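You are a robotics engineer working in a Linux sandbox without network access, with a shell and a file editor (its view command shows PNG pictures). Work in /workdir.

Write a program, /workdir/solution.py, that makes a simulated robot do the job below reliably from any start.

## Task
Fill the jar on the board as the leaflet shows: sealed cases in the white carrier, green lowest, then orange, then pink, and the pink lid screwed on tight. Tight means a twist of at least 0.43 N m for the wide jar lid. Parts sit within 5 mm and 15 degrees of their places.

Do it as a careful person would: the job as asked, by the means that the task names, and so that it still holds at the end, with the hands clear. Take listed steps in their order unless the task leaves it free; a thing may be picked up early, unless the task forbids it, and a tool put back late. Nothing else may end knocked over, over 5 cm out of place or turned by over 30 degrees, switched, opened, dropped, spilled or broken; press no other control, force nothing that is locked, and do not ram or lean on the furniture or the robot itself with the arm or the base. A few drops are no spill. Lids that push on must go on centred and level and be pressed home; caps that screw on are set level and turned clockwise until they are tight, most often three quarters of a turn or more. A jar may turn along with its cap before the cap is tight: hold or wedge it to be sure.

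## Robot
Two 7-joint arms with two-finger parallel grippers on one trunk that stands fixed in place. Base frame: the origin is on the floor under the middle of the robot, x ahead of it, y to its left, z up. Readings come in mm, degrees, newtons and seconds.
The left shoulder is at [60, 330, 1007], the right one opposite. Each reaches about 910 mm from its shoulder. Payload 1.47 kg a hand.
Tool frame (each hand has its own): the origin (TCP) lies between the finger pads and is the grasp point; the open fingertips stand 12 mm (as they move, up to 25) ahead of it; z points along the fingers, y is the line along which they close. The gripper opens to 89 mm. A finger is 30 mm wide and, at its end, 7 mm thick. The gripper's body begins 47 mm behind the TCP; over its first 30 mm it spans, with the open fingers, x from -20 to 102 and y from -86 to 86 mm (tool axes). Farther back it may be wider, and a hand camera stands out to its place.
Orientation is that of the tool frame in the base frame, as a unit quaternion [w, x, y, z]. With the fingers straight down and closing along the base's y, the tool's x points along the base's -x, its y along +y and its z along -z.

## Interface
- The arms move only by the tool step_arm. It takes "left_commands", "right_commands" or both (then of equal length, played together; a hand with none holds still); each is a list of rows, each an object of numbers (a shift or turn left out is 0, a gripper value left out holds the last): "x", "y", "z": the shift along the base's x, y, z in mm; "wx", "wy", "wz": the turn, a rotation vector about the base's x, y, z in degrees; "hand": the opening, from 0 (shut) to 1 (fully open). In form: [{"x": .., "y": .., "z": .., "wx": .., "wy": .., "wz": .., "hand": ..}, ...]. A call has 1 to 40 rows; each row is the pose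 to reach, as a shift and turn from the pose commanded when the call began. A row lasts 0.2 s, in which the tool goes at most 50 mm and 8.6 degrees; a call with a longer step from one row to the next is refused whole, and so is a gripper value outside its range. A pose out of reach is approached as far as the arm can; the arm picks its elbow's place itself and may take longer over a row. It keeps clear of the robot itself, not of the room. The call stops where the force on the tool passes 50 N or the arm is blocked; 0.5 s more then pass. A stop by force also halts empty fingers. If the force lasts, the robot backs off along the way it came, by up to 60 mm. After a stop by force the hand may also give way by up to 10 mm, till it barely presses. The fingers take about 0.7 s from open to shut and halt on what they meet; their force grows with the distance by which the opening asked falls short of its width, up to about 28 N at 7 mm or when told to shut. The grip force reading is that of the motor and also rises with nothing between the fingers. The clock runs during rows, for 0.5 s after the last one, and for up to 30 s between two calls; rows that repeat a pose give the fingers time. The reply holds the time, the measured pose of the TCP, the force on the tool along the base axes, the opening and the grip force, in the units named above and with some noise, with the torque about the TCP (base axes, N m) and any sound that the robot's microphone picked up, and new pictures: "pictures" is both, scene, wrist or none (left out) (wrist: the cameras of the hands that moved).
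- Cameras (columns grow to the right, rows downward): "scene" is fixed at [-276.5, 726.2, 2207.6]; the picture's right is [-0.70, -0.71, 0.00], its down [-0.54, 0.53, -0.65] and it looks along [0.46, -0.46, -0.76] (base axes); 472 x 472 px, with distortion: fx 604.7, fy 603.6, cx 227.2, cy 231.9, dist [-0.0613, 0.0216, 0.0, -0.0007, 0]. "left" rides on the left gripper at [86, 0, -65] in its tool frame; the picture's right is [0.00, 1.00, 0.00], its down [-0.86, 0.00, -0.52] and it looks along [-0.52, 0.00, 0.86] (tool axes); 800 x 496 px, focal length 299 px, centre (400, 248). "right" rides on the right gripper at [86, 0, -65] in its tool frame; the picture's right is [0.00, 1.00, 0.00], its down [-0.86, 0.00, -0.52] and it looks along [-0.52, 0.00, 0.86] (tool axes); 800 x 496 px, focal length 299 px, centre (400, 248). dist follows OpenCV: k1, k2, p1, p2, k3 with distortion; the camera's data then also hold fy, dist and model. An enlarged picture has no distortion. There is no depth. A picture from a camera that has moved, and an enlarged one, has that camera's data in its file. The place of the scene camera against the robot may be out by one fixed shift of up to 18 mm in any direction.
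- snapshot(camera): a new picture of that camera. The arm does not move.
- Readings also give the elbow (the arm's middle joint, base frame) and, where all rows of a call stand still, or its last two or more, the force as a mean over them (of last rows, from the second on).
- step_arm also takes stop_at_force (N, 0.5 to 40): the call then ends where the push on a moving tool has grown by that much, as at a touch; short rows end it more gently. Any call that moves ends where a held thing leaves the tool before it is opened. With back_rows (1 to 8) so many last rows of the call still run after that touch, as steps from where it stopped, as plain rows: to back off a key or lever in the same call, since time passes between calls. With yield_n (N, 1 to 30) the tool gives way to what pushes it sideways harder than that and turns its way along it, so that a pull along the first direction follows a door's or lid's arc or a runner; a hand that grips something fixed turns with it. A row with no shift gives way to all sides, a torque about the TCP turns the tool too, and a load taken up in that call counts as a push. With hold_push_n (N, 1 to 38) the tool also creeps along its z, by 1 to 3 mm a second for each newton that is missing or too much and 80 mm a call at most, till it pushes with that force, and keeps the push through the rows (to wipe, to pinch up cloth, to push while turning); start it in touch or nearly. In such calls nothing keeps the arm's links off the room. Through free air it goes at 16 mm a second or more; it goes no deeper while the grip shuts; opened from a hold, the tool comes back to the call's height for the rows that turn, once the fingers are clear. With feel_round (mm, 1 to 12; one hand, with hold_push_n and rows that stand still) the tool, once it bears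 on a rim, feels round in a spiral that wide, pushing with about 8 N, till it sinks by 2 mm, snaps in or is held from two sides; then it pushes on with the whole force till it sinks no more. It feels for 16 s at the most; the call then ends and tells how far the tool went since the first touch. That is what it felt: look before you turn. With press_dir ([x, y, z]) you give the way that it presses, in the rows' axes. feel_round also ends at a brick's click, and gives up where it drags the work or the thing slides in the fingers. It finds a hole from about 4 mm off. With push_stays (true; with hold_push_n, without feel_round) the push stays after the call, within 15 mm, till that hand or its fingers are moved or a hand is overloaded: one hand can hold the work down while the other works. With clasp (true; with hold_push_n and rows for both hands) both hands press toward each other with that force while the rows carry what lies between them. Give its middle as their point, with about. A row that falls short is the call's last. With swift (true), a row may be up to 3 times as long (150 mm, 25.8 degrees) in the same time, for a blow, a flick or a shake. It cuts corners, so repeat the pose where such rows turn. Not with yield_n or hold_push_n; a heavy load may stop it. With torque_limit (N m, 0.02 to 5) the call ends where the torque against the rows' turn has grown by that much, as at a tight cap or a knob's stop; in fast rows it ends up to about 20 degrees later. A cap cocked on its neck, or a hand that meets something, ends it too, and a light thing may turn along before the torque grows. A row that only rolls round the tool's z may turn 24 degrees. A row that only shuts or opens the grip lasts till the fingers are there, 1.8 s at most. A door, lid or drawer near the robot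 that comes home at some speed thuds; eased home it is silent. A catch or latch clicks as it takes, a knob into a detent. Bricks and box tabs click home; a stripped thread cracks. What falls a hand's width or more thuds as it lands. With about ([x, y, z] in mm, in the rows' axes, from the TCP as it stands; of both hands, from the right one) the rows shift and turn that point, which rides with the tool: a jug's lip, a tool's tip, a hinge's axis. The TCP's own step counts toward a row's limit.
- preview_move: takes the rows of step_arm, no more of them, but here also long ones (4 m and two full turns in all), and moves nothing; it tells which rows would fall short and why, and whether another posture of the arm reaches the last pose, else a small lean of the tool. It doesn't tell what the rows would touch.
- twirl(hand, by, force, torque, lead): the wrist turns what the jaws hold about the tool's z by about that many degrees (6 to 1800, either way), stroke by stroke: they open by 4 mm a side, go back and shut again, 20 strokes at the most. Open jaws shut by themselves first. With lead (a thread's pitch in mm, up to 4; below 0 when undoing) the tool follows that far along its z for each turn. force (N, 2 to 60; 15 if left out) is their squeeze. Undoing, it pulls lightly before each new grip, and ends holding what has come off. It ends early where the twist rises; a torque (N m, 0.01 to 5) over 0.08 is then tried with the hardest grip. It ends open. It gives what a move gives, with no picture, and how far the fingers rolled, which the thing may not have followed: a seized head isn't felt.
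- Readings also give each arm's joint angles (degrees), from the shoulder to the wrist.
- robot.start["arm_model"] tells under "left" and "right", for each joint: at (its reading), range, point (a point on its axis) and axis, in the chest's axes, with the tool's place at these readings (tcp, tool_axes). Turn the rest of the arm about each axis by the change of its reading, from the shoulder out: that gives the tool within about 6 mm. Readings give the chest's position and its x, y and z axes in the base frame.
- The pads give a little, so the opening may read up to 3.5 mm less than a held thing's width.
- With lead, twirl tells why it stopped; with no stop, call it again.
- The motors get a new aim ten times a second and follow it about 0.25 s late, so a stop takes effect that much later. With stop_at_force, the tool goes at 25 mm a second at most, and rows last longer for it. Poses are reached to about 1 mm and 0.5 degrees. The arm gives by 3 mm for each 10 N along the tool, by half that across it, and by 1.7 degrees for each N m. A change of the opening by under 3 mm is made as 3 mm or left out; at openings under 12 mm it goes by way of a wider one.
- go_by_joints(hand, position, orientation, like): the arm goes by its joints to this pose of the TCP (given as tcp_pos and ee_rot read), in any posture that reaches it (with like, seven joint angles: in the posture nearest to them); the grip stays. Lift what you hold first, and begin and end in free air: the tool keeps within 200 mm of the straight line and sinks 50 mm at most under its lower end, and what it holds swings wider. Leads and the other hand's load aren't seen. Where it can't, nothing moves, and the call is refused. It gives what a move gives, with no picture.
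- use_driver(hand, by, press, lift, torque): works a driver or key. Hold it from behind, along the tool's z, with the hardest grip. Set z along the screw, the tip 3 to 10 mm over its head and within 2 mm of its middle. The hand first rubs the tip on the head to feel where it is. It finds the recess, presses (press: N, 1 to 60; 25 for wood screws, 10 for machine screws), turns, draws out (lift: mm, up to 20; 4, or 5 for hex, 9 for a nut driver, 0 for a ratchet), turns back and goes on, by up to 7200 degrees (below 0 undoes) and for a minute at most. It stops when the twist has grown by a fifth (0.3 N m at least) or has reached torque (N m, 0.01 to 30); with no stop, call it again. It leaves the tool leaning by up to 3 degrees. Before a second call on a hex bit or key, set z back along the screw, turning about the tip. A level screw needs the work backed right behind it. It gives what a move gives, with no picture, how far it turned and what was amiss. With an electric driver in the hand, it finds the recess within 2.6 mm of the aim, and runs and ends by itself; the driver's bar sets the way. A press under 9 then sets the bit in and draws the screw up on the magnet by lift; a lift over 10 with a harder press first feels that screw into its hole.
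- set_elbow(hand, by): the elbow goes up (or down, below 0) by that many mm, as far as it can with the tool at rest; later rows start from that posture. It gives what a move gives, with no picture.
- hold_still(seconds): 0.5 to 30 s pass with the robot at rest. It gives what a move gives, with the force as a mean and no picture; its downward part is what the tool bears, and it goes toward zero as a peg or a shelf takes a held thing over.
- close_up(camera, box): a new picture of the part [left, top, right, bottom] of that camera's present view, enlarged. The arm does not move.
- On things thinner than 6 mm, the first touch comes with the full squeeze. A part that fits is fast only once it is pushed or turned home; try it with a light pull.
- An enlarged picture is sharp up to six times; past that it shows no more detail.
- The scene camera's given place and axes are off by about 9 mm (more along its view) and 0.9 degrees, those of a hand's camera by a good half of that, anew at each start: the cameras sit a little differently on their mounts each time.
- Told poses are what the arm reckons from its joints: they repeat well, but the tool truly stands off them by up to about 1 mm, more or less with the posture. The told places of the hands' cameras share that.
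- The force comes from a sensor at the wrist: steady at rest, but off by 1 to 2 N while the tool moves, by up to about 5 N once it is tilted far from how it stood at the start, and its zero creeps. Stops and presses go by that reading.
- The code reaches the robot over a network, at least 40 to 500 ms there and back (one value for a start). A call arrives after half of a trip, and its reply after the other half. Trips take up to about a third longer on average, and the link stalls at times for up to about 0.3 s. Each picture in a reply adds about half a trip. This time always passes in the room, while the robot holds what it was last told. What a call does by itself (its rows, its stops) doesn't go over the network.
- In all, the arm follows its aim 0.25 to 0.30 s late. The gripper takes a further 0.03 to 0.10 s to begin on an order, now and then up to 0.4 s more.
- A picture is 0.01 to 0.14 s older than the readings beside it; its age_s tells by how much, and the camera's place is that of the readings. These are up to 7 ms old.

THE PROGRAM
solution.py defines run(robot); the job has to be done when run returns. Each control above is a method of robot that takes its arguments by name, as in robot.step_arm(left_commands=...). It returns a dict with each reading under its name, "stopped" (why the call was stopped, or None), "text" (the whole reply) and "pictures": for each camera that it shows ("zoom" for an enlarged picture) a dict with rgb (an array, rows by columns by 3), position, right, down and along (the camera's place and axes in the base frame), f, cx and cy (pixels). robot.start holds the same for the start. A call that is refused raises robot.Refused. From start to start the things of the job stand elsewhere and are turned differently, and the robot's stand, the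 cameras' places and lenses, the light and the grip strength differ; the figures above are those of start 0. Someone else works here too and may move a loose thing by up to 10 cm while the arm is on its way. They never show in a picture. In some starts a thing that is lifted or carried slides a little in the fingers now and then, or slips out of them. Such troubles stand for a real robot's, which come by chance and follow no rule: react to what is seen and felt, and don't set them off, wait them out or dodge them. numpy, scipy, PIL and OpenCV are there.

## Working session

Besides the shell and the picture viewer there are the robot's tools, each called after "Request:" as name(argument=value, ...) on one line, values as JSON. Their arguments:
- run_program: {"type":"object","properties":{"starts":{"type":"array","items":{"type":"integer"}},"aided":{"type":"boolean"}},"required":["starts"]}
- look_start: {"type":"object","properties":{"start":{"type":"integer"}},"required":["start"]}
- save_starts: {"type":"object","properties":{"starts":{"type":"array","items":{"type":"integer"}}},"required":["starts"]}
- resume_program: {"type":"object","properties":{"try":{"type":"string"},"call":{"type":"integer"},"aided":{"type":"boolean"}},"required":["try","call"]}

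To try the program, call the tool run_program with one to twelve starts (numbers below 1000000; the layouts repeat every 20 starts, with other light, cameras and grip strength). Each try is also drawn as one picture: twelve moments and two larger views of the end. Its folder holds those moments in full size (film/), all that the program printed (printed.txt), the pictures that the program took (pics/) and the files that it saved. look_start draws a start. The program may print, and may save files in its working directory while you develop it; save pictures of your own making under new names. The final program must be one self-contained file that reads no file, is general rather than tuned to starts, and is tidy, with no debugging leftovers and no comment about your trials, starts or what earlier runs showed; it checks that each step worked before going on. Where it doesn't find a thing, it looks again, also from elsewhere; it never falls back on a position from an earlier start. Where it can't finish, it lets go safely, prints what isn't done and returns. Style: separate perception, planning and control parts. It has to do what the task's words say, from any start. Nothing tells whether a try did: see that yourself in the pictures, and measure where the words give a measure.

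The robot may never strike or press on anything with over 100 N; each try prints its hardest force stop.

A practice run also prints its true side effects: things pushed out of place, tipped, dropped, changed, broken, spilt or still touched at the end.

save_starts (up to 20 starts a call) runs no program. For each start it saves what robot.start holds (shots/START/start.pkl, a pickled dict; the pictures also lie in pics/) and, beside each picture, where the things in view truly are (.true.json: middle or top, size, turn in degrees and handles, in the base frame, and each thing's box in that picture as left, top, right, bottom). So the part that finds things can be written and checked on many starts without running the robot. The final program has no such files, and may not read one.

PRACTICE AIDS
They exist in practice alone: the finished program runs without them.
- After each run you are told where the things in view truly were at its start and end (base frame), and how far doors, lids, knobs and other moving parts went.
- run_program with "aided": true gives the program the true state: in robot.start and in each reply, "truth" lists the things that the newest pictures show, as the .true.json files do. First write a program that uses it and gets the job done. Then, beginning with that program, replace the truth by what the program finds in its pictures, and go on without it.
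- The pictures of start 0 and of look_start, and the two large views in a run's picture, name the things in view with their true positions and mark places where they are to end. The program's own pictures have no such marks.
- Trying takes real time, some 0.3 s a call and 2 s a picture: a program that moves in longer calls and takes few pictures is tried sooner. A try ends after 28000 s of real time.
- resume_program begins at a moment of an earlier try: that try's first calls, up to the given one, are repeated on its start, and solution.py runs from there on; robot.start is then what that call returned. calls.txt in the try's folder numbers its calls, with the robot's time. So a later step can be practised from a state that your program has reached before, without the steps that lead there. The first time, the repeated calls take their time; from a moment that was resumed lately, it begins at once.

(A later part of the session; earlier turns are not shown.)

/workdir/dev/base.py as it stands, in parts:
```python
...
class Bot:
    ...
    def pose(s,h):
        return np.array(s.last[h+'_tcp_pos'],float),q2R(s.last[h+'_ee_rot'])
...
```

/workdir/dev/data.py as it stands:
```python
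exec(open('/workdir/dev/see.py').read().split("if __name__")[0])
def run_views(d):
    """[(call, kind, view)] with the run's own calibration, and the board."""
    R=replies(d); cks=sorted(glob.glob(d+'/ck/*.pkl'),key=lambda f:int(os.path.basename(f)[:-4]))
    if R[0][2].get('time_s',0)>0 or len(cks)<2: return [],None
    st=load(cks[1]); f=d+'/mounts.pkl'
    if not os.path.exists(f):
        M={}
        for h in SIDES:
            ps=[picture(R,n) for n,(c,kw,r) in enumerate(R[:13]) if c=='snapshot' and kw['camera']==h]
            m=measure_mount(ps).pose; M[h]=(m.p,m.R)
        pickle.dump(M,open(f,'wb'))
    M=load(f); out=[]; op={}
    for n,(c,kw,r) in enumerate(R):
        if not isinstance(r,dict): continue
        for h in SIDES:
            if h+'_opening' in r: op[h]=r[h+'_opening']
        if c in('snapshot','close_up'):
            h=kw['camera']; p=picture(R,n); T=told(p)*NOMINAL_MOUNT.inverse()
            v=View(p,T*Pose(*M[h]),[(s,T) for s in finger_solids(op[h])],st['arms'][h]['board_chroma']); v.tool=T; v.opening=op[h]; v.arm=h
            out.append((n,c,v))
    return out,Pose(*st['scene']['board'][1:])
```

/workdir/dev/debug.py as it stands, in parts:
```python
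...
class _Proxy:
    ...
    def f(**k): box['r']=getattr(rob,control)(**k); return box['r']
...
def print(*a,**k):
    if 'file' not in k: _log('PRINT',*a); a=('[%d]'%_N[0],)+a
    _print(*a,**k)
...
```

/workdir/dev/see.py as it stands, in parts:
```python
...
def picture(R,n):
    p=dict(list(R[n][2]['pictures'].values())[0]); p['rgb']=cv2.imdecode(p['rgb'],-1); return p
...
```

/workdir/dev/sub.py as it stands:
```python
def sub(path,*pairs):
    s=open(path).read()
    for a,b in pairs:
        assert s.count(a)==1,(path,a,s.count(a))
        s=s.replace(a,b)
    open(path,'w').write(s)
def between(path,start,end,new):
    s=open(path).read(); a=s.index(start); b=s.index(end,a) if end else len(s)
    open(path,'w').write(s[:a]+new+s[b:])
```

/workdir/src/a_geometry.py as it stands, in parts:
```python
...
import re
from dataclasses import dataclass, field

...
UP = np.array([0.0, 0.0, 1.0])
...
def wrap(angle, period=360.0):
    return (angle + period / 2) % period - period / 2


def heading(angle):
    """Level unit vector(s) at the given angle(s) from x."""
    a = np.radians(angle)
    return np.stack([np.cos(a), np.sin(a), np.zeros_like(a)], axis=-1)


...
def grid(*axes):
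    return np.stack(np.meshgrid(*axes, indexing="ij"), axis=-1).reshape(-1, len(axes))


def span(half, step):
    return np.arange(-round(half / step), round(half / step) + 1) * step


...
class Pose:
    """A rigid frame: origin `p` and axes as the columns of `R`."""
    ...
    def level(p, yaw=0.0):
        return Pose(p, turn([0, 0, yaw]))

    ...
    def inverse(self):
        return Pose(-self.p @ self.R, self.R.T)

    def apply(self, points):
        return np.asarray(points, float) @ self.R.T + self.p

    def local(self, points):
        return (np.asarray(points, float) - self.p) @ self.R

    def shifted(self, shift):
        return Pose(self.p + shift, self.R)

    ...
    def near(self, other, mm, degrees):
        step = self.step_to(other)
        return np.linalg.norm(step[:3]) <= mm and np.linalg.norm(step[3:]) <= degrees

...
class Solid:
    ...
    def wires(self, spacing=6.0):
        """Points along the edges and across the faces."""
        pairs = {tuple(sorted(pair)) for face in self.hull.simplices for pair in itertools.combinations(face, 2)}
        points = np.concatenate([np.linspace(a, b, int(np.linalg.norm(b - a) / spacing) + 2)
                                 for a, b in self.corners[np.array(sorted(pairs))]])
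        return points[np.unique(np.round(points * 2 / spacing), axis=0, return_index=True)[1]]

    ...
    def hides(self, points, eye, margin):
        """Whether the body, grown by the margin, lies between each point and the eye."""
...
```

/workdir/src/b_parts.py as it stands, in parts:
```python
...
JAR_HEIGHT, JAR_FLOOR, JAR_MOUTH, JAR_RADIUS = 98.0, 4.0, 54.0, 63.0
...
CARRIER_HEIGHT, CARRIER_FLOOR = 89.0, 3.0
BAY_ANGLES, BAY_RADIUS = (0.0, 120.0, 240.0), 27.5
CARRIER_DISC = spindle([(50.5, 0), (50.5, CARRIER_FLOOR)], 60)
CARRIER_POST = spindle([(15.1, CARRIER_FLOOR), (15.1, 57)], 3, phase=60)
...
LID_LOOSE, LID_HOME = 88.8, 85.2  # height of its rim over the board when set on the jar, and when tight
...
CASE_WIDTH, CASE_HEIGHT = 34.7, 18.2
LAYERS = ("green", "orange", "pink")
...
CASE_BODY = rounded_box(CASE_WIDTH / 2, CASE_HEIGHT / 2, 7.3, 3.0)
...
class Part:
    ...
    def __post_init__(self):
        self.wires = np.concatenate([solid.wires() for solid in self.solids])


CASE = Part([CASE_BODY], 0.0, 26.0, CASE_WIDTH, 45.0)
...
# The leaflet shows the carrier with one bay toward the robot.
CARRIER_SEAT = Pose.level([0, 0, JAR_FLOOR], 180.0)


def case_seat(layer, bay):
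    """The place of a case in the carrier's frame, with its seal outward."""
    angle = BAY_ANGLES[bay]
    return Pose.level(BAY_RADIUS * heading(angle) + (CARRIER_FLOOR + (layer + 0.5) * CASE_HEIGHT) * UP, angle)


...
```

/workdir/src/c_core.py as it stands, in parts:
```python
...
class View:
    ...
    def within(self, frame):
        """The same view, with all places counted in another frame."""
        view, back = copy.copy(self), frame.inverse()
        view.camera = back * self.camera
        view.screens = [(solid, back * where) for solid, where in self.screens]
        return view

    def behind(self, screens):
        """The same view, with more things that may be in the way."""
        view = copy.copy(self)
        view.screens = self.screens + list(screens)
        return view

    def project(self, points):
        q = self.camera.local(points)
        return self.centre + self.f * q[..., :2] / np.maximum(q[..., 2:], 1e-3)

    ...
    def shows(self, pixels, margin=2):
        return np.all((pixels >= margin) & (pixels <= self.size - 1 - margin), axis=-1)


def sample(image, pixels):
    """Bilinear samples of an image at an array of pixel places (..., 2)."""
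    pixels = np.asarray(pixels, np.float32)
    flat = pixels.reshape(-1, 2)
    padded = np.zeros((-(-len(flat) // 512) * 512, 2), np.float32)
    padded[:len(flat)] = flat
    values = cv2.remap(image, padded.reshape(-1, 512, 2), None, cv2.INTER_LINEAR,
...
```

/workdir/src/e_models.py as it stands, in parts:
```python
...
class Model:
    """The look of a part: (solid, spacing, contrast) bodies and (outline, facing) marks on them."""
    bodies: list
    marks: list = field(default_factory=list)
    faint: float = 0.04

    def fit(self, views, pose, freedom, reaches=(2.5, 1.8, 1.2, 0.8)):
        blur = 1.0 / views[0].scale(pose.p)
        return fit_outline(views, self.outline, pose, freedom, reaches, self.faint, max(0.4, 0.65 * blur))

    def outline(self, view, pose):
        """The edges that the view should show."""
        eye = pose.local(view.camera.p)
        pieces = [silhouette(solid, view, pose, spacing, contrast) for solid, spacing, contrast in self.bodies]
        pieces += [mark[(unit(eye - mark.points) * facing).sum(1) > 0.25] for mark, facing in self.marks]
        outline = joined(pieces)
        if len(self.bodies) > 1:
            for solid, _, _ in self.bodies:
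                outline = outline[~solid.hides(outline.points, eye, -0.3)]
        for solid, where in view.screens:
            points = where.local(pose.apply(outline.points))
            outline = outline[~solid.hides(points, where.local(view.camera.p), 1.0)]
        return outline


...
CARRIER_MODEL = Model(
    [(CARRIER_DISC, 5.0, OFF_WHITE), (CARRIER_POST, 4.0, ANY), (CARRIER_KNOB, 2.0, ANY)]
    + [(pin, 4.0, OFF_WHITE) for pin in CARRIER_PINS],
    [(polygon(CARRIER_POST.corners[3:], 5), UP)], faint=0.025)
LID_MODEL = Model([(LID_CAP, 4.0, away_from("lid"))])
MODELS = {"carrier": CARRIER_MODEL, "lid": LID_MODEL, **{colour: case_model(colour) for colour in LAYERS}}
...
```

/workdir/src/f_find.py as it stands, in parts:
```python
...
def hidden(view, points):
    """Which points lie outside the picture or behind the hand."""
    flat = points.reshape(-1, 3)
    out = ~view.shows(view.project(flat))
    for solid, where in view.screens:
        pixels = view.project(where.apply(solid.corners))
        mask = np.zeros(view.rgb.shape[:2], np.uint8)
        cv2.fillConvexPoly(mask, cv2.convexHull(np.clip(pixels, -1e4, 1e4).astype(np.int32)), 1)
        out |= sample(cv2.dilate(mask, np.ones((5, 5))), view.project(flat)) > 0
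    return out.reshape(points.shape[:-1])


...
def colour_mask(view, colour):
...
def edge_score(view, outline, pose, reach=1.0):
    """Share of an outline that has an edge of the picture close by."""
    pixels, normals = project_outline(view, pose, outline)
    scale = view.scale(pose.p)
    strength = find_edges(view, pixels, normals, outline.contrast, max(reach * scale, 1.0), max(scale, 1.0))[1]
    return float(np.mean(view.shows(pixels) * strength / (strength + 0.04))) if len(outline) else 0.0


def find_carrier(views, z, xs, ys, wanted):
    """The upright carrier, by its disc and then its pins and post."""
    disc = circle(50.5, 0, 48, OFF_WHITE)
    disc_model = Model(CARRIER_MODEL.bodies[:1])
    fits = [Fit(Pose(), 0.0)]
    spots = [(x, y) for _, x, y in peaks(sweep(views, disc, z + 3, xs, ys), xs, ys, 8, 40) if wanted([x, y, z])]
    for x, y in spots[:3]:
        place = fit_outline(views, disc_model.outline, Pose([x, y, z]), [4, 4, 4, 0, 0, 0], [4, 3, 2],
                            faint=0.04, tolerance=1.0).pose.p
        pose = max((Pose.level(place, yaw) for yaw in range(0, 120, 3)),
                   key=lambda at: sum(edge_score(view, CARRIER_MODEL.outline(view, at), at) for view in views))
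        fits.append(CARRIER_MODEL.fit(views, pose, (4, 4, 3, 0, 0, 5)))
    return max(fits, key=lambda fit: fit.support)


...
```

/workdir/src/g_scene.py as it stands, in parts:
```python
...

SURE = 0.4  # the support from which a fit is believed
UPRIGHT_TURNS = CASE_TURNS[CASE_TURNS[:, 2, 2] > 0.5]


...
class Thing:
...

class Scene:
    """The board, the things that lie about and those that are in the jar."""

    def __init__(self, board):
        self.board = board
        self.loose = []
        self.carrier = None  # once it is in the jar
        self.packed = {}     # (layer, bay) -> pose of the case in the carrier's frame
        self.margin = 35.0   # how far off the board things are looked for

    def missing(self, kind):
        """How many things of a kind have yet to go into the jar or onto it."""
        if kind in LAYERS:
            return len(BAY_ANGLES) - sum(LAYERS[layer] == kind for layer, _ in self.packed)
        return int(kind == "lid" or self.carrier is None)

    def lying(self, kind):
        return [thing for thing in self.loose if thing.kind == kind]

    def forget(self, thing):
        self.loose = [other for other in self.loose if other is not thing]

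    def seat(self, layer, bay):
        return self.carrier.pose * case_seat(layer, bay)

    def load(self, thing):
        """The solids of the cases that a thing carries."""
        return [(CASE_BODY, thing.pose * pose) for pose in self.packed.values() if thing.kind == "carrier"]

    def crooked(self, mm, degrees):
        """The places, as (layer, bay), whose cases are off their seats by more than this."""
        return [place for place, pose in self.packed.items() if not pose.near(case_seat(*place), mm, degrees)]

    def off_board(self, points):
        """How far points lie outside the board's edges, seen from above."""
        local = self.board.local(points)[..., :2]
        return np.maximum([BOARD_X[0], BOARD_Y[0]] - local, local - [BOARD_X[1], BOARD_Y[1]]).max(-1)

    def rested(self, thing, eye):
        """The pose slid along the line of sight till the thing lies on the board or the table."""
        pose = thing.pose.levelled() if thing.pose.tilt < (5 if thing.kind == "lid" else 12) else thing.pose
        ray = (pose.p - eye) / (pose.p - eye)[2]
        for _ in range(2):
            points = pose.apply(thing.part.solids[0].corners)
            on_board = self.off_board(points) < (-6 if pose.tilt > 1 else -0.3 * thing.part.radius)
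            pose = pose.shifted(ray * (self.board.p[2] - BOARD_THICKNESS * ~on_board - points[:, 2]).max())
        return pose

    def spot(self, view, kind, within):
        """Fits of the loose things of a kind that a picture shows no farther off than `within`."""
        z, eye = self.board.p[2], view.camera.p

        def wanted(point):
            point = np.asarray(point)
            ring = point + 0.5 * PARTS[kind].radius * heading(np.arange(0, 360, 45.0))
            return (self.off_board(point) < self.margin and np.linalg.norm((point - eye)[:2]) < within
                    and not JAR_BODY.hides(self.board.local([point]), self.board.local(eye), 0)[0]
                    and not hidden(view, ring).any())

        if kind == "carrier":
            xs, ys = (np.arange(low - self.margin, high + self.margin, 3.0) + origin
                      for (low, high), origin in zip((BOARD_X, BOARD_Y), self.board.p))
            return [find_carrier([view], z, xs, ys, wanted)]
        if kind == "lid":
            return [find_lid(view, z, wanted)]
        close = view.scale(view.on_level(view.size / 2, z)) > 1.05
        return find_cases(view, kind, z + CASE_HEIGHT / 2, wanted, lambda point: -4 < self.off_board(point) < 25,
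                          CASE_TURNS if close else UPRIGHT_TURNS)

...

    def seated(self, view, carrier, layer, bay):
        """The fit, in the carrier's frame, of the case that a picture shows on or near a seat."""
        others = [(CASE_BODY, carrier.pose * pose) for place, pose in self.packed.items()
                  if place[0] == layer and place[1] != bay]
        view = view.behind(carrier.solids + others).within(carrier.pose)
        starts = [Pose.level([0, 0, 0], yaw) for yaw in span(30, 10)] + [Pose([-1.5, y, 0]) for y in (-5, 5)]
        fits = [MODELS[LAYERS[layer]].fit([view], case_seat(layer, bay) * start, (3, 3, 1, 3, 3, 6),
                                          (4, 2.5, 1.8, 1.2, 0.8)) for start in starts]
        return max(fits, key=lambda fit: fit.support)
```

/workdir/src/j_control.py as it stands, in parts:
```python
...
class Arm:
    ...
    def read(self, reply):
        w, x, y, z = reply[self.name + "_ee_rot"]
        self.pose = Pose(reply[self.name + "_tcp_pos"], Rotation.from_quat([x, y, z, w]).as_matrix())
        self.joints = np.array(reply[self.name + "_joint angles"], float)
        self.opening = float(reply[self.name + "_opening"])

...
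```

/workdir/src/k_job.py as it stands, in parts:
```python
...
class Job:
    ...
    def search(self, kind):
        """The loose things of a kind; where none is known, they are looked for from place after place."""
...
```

View /tmp/a.png

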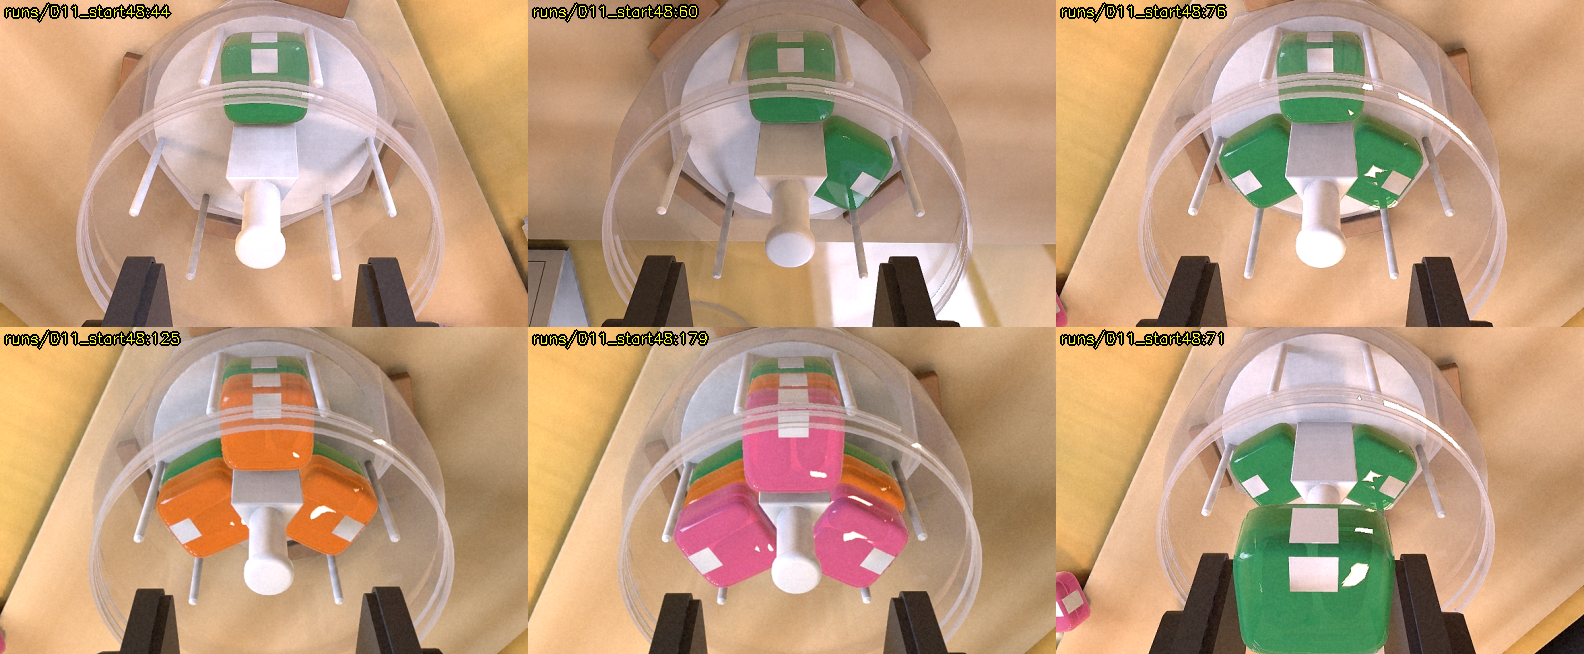

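```bash
cd /workdir; cp -r src /tmp/src_bak_019; python3 - <<'E'
exec(open('dev/sub.py').read())
sub('src/a_geometry.py',("from dataclasses import dataclass, field","from dataclasses import dataclass, field, replace"))
sub('src/b_parts.py',
("""        self.wires = np.concatenate([solid.wires() for solid in self.solids])
""","""        self.wires = np.concatenate([solid.wires() for solid in self.solids])
        self.footprint = np.linalg.norm(self.wires[:, :2], axis=1).max()
"""),
("""CARRIER_SEAT = Pose.level([0, 0, JAR_FLOOR], 180.0)
""","""CARRIER_SEATS = [Pose.level([0, 0, JAR_FLOOR], 180.0 + angle) for angle in BAY_ANGLES]
"""),
("""BAY_ANGLES, BAY_RADIUS = (0.0, 120.0, 240.0), 27.5
""","""BAYS, BAY_ANGLES, BAY_RADIUS = range(3), (0.0, 120.0, 240.0), 27.5
"""))
sub('src/c_core.py',
("""        return np.all((pixels >= margin) & (pixels <= self.size - 1 - margin), axis=-1)
""","""        return np.all((pixels >= margin) & (pixels <= self.size - 1 - margin), axis=-1)

    def sees(self, points):
        \"\"\"Which points have nothing between them and the camera.\"\"\"
        seen = np.ones(len(points), bool)
        for solid, where in self.screens:
            seen &= ~solid.hides(where.local(points), where.local(self.camera.p), 1.0)
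        return seen
"""))
sub('src/e_models.py',
("""    faint: float = 0.04

""","""    faint: float = 0.04
    load: list = field(default_factory=list)  # poses of the cases that it carries

"""),
("""        for solid, where in view.screens:
            points = where.local(pose.apply(outline.points))
            outline = outline[~solid.hides(points, where.local(view.camera.p), 1.0)]
        return outline
""","""        return outline[view.behind((CASE_BODY, pose * case) for case in self.load).sees(pose.apply(outline.points))]
"""))
sub('src/f_find.py',
("def find_carrier(views, z, xs, ys, wanted):","def find_carrier(views, model, z, xs, ys, wanted):"),
("    disc_model = Model(CARRIER_MODEL.bodies[:1])\n","    disc_model = Model(model.bodies[:1])\n"),
("key=lambda at: sum(edge_score(view, CARRIER_MODEL.outline(view, at), at) for view in views))","key=lambda at: sum(edge_score(view, model.outline(view, at), at) for view in views))"),
("fits.append(CARRIER_MODEL.fit(views, pose, (4, 4, 3, 0, 0, 5)))","fits.append(model.fit(views, pose, (4, 4, 3, 0, 0, 5)))"))
open('src/f_find.py','a').write('''

def find_lid_on_jar(view):
    """The lid on the jar's neck; the view is one in the board's frame."""
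    return max((LID_MODEL.fit([view], Pose(LID_LOOSE * UP), (spread, spread, 5, spread + 1, spread + 1, 0), reaches)
                for spread, reaches in ((3, (5, 3, 2, 1.2, 0.8)), (10, (16, 10, 6, 4, 2, 1.2, 0.8)))),
               key=lambda fit: fit.support)


def cover(view, colour, pose):
    """The share of a case's top, if it had this pose, that has the colour in the picture."""
    top = pose.apply(grid(span(12, 2), span(12, 2), [CASE_HEIGHT / 2]))
    pixels = view.project(top[view.sees(top)])
    return sample(colour_mask(view, colour).astype(np.float32), pixels).mean() if len(pixels) else 0.0


def find_seated(view, colour, seat):
    """The case on or near a seat of the carrier."""
    starts = [Pose.level([0, 0, 0], yaw) for yaw in span(30, 10)] + [Pose([-1.5, y, 0]) for y in (-5, 5)]
    return max((MODELS[colour].fit([view], seat * start, (3, 3, 1, 3, 3, 6), (4, 2.5, 1.8, 1.2, 0.8))
                for start in starts), key=lambda fit: fit.support)
''')
between('src/g_scene.py','class Scene:','    def off_board','''class Scene:
    """The board, the things that lie about and those that are in and on the jar."""

    def __init__(self, board):
        self.board = board
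        self.loose = []
        self.carrier = None  # while it is in the jar
        self.lid = None      # while it is on the jar
        self.packed = {}     # (layer, bay) -> fit of the case, in the carrier's frame
        self.margin = 35.0   # how far off the board things are looked for

    def missing(self, kind):
        """How many things of a kind have yet to go into the jar or onto it."""
        if kind in LAYERS:
            return len(BAYS) - sum(LAYERS[layer] == kind for layer, _ in self.packed)
        return int(getattr(self, kind) is None)

    def lying(self, kind):
        return [thing for thing in self.loose if thing.kind == kind]

    def forget(self, thing):
        self.loose = [other for other in self.loose if other is not thing]

    def model(self, kind):
        if kind == "carrier":
            return replace(CARRIER_MODEL, load=[fit.pose for fit in self.packed.values()])
        return MODELS[kind]

    def seat(self, layer, bay):
        return self.carrier.pose * case_seat(layer, bay)

    def carrier_seat(self, pose):
        """That place of the carrier in the jar which is nearest to a pose."""
        return min((self.board * seat for seat in CARRIER_SEATS), key=lambda seat: abs(wrap(seat.yaw - pose.yaw)))

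    def crooked(self, mm, degrees, shift=Pose()):
        """The places, as (layer, bay), whose cases are not seen to be this near to their seats."""
        return [place for place, fit in self.packed.items()
                if fit.support < SURE or not (shift * fit.pose).near(case_seat(*place), mm, degrees)]

    def off_centre(self):
        """Whether the carrier stands so far off its place that it or a case in it comes near the limits."""
        shift = self.carrier_seat(self.carrier.pose).inverse() * self.carrier.pose
        return not shift.near(Pose(), 2.5, 5) or (not shift.near(Pose(), 0.8, 2) and bool(self.crooked(*SEATED, shift)))

''')
sub('src/g_scene.py',
("SURE = 0.4  # the support from which a fit is believed\n","SURE = 0.4            # the support from which a fit is believed\nSEATED = (4.2, 12.5)  # how far off a case may be seen to lie, of the 5 mm and 15 degrees allowed\n"),
("return [find_carrier([view], z, xs, ys, wanted)]","return [find_carrier([view], self.model(kind), z, xs, ys, wanted)]"))
between('src/g_scene.py','    def seated(',None,'''    def read_bays(self, view, carrier, layer):
        """Take in which bays of the carrier hold a case of this layer, and how each lies."""
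        colour = LAYERS[layer]
        view = view.behind(carrier.solids).within(carrier.pose)
        seats = {bay: case_seat(layer, bay) for bay in BAYS if cover(view, colour, case_seat(layer, bay)) > 0.4}
        self.packed = {place: fit for place, fit in self.packed.items() if place[0] != layer}
        for bay, seat in seats.items():
            neighbours = [(CASE_BODY, other) for other in seats.values() if other is not seat]
            self.packed[layer, bay] = find_seated(view.behind(neighbours), colour, seat)

    def read_jar(self, view, layer):
        """Take in what is on the jar, or else what is in it."""
        fit = find_lid_on_jar(view.within(self.board))
        lid = Thing("lid", self.board * fit.pose)
        self.lid = lid if fit.support > SURE and cover(view, "lid", lid.pose.shifted(35 * heading(0))) > 0.4 else None
        if self.lid is None:
            xs, ys = (origin + span(18, 3) for origin in self.board.p[:2])
            fit = find_carrier([view], self.model("carrier"), self.board.p[2] + JAR_FLOOR, xs, ys, lambda point: True)
            self.carrier = Thing("carrier", fit.pose) if fit.support > SURE else None
            if self.carrier:
                self.read_bays(view, self.carrier, layer)
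''')
E
cat > /tmp/bays.py <<'E'
exec(open('/workdir/dev/data.py').read())
import re
for st in (43,45,48,51):
    d=f'/workdir/runs/011_start{st}'; V,board=run_views(d); V={n:x for n,c,x in V}
    L=open(d+'/log.txt').read().split('\n'); sc=Scene(board); n=0; first=True
    for i,l in enumerate(L):
        if "fit ['carrier']" in l and 'tilt 0.0' in l and 'sup' in l:
            m=re.search(r'sup \S+ \[(.*?)\] yaw (\S+)',l); p=list(map(float,m[1].split()))
            if np.hypot(*(p-board.p)[:2])>10: continue
            call=int(l[1:].split()[0])
            if first: first=False; layer=0
            else:
                call=min(c for c in V if c>call); layer=n//3; n+=1
            v=V[call]; t=time.time()
            sc.read_jar(v,layer); t=time.time()-t
            if not sc.carrier: print(st,call,'no carrier',sc.lid); continue
            vv=v.behind(sc.carrier.solids).within(sc.carrier.pose)
            lf=find_lid_on_jar(v.within(board))
            print(st,call,'%.1fs'%t,(board.inverse()*sc.carrier.pose).p,'%.1f'%sc.carrier.pose.yaw,'lid %.2f'%lf.support,'cover',np.array([cover(vv,LAYERS[layer],case_seat(layer,b)) for b in BAYS]),'next',np.array([cover(vv,LAYERS[min(layer+1,2)],case_seat(min(layer+1,2),b)) for b in BAYS]).max().round(2),
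              ' | '.join('%d %.0f %.1f %.1f s%.2f'%(b,(e:=case_seat(layer,b).inverse()*f.pose).yaw,*e.p[:2],f.support) for (ly,b),f in sc.packed.items() if ly==layer))
E
python3 /tmp/bays.py
```

```text
43 28 0.6s [-0.14 -0.22  4.68] 59.2 lid 0.11 cover [0. 0. 0.] next 0.0 
43 44 1.2s [-1.02 -1.18  5.55] 59.3 lid 0.24 cover [0.52 0.   0.  ] next 0.0 0 -12 2.7 0.0 s0.66
43 60 no carrier None
43 77 2.1s [-1.13 -1.11  5.11] 59.0 lid 0.21 cover [0.91 0.85 0.47] next 0.0 0 -12 2.2 -0.2 s0.78 | 1 1 0.5 -0.1 s0.74 | 2 -1 0.4 -0.4 s0.66
43 93 1.1s [-0.9  -1.88  5.42] 58.9 lid 0.20 cover [0.62 0.   0.  ] next 0.0 0 -4 1.3 0.0 s0.83
43 109 no carrier None
43 125 no carrier None
43 143 no carrier None
43 159 no carrier None
43 176 no carrier None
45 28 0.8s [0.92 0.98 4.11] 63.4 lid 0.18 cover [0. 0. 0.] next 0.0 
45 45 1.3s [ 0.19 -0.04  5.73] 63.2 lid 0.20 cover [0.52 0.   0.  ] next 0.0 0 1 -0.6 3.6 s0.67
45 61 1.7s [1.81 0.67 4.38] 63.3 lid 0.20 cover [0.8  0.54 0.  ] next 0.0 0 1 -0.9 4.2 s0.71 | 1 -1 -0.4 0.1 s0.61
45 117 2.1s [0.09 0.78 5.66] 63.2 lid 0.17 cover [0.86 0.84 0.52] next 0.0 0 1 -1.0 3.3 s0.75 | 1 -1 -1.2 0.3 s0.72 | 2 6 0.9 -0.6 s0.64
45 133 no carrier None
45 149 no carrier None
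45 174 no carrier None
45 190 no carrier None
45 206 no carrier None
45 222 no carrier None
48 28 0.9s [ 1.18 -0.38  5.62] 59.9 lid 0.18 cover [0. 0. 0.] next 0.0 
48 44 1.3s [ 0.41 -0.84  5.4 ] 60.2 lid 0.22 cover [0.43 0.   0.  ] next 0.0 0 1 -0.0 -0.6 s0.64
48 60 1.8s [ 1.69 -0.08  4.91] 60.1 lid 0.26 cover [0.84 0.46 0.  ] next 0.0 0 1 0.1 -0.1 s0.76 | 1 2 0.1 0.0 s0.66
48 76 no carrier None
48 92 1.3s [ 0.51 -0.73  5.33] 60.2 lid 0.20 cover [0.56 0.   0.  ] next 0.0 0 -2 -0.2 -0.6 s0.85
48 108 no carrier None
48 125 no carrier None
48 141 no carrier None
48 157 no carrier None
48 179 no carrier None
51 29 0.8s [-0.39  2.98  3.89] 60.3 lid 0.29 cover [0. 0. 0.] next 0.0 
51 45 no carrier None
51 62 1.5s [1.11 2.49 4.42] 60.6 lid 0.25 cover [0.   0.44 0.84] next 0.0 1 2 0.5 0.5 s0.64 | 2 3 -0.8 -1.2 s0.70
51 97 no carrier None
51 113 1.1s [-0.34  3.07  3.94] 60.3 lid 0.22 cover [0.   0.   0.84] next 0.0 2 -7 0.9 -1.0 s0.80
51 129 1.4s [1.31 2.39 4.45] 60.7 lid 0.22 cover [0.   0.57 0.88] next 0.0 1 -6 1.9 1.2 s0.79 | 2 -8 0.6 -1.4 s0.86
51 160 no carrier None
51 176 no carrier None
51 210 no carrier None
51 244 no carrier None
```

```bash
cd /workdir; python3 - <<'E'
exec(open('dev/sub.py').read())
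between('src/g_scene.py','    def read_jar(',None,'''    def read_jar(self, view, layer):
        """Take in what is on the jar, or else what is in it."""
        view_of_jar = view.within(self.board)
        if not any(map(self.missing, LAYERS)):
            fit = find_lid_on_jar(view_of_jar)
            self.lid = Thing("lid", self.board * fit.pose) if fit.support > 0.35 else None
        if self.lid is None:
            fit = find_carrier_in_jar(view_of_jar, self.model("carrier"))
            self.carrier = Thing("carrier", self.board * fit.pose) if fit.support > 0.35 else None
            if self.carrier:
                self.read_bays(view, self.carrier, layer)
''')
sub('src/g_scene.py',("case_seat(layer, bay)) > 0.4}","case_seat(layer, bay)) > 0.2}"))
sub('src/f_find.py',('''def find_lid_on_jar(view):''','''def find_carrier_in_jar(view, model):
    """The carrier on the jar's floor; the view is one in the board's frame."""
    return max((model.fit([view], CARRIER_SEATS[0] * Pose.level([0, 0, 0], yaw), (4, 4, 0.7, 0, 0, 5),
                          (6, 4, 2.5, 1.8, 1.2, 0.8)) for yaw in range(-60, 60, 10)), key=lambda fit: fit.support)


def find_lid_on_jar(view):'''))
E
sed -i "s/'%.1f'%sc.carrier.pose.yaw,/'%.1f'%sc.carrier.pose.yaw,'sup %.2f'%find_carrier_in_jar(v.within(board),sc.model('carrier')).support,/" /tmp/bays.py; python3 /tmp/bays.py
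```

```text
43 28 1.4s [-0.03 -0.03  4.27] 179.2 sup 0.68 lid 0.11 cover [0. 0. 0.] next 0.0 
43 44 1.8s [-1.16 -1.47  4.89] 179.3 sup 0.73 lid 0.24 cover [0.   0.   0.52] next 0.0 2 -12 2.8 0.0 s0.65
43 60 2.1s [ 0.3  -1.74  4.09] 179.0 sup 0.61 lid 0.26 cover [0.48 0.   0.91] next 0.0 0 1 1.1 -0.2 s0.65 | 2 -11 2.3 0.7 s0.74
43 77 2.7s [-1.32 -0.73  4.49] 179.2 sup 0.66 lid 0.21 cover [0.85 0.51 0.91] next 0.0 0 1 0.6 -0.0 s0.74 | 1 -1 0.6 -0.5 s0.66 | 2 -12 2.2 -0.4 s0.78
43 93 2.1s [-1.02 -2.11  4.77] 178.9 sup 0.76 lid 0.20 cover [0.   0.   0.62] next 0.0 2 -4 1.2 0.0 s0.83
43 109 2.5s [ 0.15 -1.61  4.13] 178.9 sup 0.58 lid 0.23 cover [0.63 0.   0.54] next 0.0 0 1 -0.6 3.5 s0.83 | 2 -4 0.8 0.4 s0.83
43 125 2.9s [-1.34 -0.81  4.43] 179.1 sup 0.67 lid 0.23 cover [0.82 0.67 0.87] next 0.0 0 1 -1.1 3.4 s0.89 | 1 -0 -1.6 0.7 s0.82 | 2 -5 0.8 -0.1 s0.90
43 143 2.1s [-1.21 -2.09  4.66] 178.9 sup 0.75 lid 0.22 cover [0.   0.   0.86] next 0.86 2 0 0.8 -0.4 s0.77
43 159 2.3s [-1.2  -1.45  4.83] 179.3 sup 0.74 lid 0.23 cover [0.84 0.   0.89] next 0.89 0 0 -0.3 -0.1 s0.86 | 2 -0 0.3 -1.1 s0.87
43 176 3.1s [-1.49 -0.39  4.02] 178.4 sup 0.66 lid 0.26 cover [0.84 0.86 0.9 ] next 0.9 0 1 0.4 0.3 s0.90 | 1 1 0.3 -0.3 s0.78 | 2 -1 0.9 0.4 s0.88
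45 28 1.3s [0.92 0.95 4.11] -176.4 sup 0.63 lid 0.18 cover [0. 0. 0.] next 0.0 
45 45 1.7s [-0.02 -0.53  4.76] -176.7 sup 0.68 lid 0.20 cover [0.   0.   0.52] next 0.0 2 1 -0.4 3.6 s0.66
45 61 2.1s [1.89 0.62 4.22] -176.6 sup 0.59 lid 0.20 cover [0.54 0.   0.81] next 0.0 0 -1 -0.4 0.0 s0.60 | 2 1 -0.9 4.2 s0.71
45 117 2.7s [-0.28  1.43  4.51] -177.0 sup 0.63 lid 0.17 cover [0.84 0.5  0.86] next 0.0 0 -1 -1.1 0.8 s0.71 | 1 6 1.2 -0.5 s0.64 | 2 1 -1.0 3.2 s0.75
45 133 1.7s [ 0.08 -0.61  4.84] -176.8 sup 0.67 lid 0.15 cover [0.   0.   0.66] next 0.0 2 3 0.2 2.7 s0.84
45 149 2.2s [1.65 0.71 4.26] -176.7 sup 0.57 lid 0.14 cover [0.7  0.   0.34] next 0.0 0 -0 1.9 0.6 s0.77 | 2 3 -0.4 3.0 s0.84
45 174 2.8s [ 1.3  -0.45  4.43] -176.4 sup 0.61 lid 0.26 cover [0.91 0.77 0.87] next 0.0 0 -0 1.4 0.4 s0.92 | 1 -0 0.4 -0.3 s0.84 | 2 2 -0.3 3.0 s0.85
45 190 2.1s [ 0.42 -1.03  4.68] -176.3 sup 0.67 lid 0.27 cover [0.   0.   0.87] next 0.87 2 0 0.7 -0.5 s0.71
45 206 2.3s [2.38 0.48 4.27] -176.1 sup 0.58 lid 0.18 cover [0.9  0.   0.73] next 0.9 0 -1 1.8 0.7 s0.71 | 2 0 -0.3 0.1 s0.82
45 222 3.0s [0.08 1.32 4.25] -177.0 sup 0.65 lid 0.19 cover [0.89 0.83 0.91] next 0.91 0 1 0.5 1.7 s0.86 | 1 0 1.0 0.8 s0.70 | 2 1 -0.3 -0.7 s0.87
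48 28 1.3s [ 1.7  -0.57  4.63] 180.0 sup 0.64 lid 0.18 cover [0. 0. 0.] next 0.0 
48 44 1.8s [ 0.26 -1.11  4.87] -179.8 sup 0.73 lid 0.22 cover [0.   0.   0.42] next 0.0 2 1 0.1 -0.6 s0.64
48 60 2.4s [ 2.21 -0.14  4.17] 179.9 sup 0.58 lid 0.26 cover [0.46 0.   0.85] next 0.0 0 2 0.3 0.0 s0.65 | 2 1 0.2 0.2 s0.75
48 76 2.6s [-0.21  0.95  4.57] -179.5 sup 0.64 lid 0.20 cover [0.82 0.49 0.85] next 0.0 0 1 -0.3 0.3 s0.69 | 1 1 0.5 0.3 s0.64 | 2 1 -0.0 -1.3 s0.75
48 92 1.4s [ 0.36 -1.05  4.75] -179.8 sup 0.76 lid 0.20 cover [0.   0.   0.56] next 0.0 2 -2 -0.0 -0.5 s0.85
48 108 2.1s [2.22 0.05 4.07] 179.7 sup 0.58 lid 0.22 cover [0.68 0.   0.59] next 0.0 0 0 0.6 2.4 s0.80 | 2 -1 -0.2 -0.1 s0.86
48 125 2.9s [-1.02  2.93  4.36] 179.7 sup 0.61 lid 0.21 cover [0.8  0.62 0.85] next 0.0 0 1 0.1 2.7 s0.87 | 1 1 0.5 0.0 s0.81 | 2 -1 -0.5 -0.7 s0.87
48 141 2.3s [-0.17  0.47  4.85] -179.6 sup 0.68 lid 0.18 cover [0.   0.   0.79] next 0.79 2 -0 2.0 -0.5 s0.76
48 157 2.6s [1.51 2.27 4.41] 179.3 sup 0.50 lid 0.13 cover [0.84 0.   0.74] next 0.84 0 1 1.0 -1.0 s0.74 | 2 0 1.0 0.7 s0.71
48 179 3.2s [-0.89  3.14  4.57] 179.3 sup 0.61 lid 0.23 cover [0.84 0.82 0.91] next 0.91 0 1 -0.3 -0.0 s0.84 | 1 1 1.4 0.8 s0.69 | 2 1 0.8 -0.9 s0.87
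51 29 1.3s [-0.36  2.97  3.96] -179.7 sup 0.75 lid 0.29 cover [0. 0. 0.] next 0.0 
51 45 1.7s [-0.45  3.07  3.77] -179.7 sup 0.78 lid 0.24 cover [0.   0.93 0.  ] next 0.0 1 3 -0.9 -0.7 s0.72
51 62 2.4s [1.21 2.46 4.25] -179.5 sup 0.60 lid 0.25 cover [0.44 0.84 0.  ] next 0.0 0 2 0.6 0.5 s0.64 | 1 3 -0.8 -1.2 s0.70
51 97 2.9s [-0.5   2.85  3.88] -179.6 sup 0.77 lid 0.27 cover [0.85 0.85 0.58] next 0.0 0 1 0.0 0.4 s0.72 | 1 3 -1.0 -0.4 s0.73 | 2 -3 -0.5 1.9 s0.62
51 113 2.0s [-0.32  2.97  3.96] -179.6 sup 0.69 lid 0.22 cover [0.   0.84 0.  ] next 0.0 1 -7 0.8 -1.0 s0.80
51 129 2.4s [1.43 2.37 4.25] -179.3 sup 0.60 lid 0.22 cover [0.57 0.88 0.  ] next 0.0 0 -6 2.0 1.2 s0.79 | 1 -8 0.6 -1.4 s0.86
51 160 3.0s [-0.42  2.75  3.92] -179.7 sup 0.75 lid 0.25 cover [0.93 0.88 0.73] next 0.0 0 -7 1.2 1.1 s0.87 | 1 -5 0.2 -0.8 s0.85 | 2 2 0.0 0.5 s0.81
51 176 2.1s [-0.54  3.24  4.19] -179.6 sup 0.69 lid 0.25 cover [0.   0.85 0.  ] next 0.85 1 -0 0.9 0.1 s0.68
51 210 2.8s [1.06 2.73 3.7 ] -178.7 sup 0.60 lid 0.20 cover [0.84 0.89 0.  ] next 0.89 0 0 0.7 -0.2 s0.73 | 1 -1 0.2 -1.2 s0.85
51 244 3.2s [-0.75  3.12  4.16] -179.5 sup 0.73 lid 0.19 cover [1.   0.88 0.9 ] next 1.0 0 0 -0.3 -0.3 s0.82 | 1 0 0.1 0.5 s0.83 | 2 0 0.8 0.6 s0.72
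```

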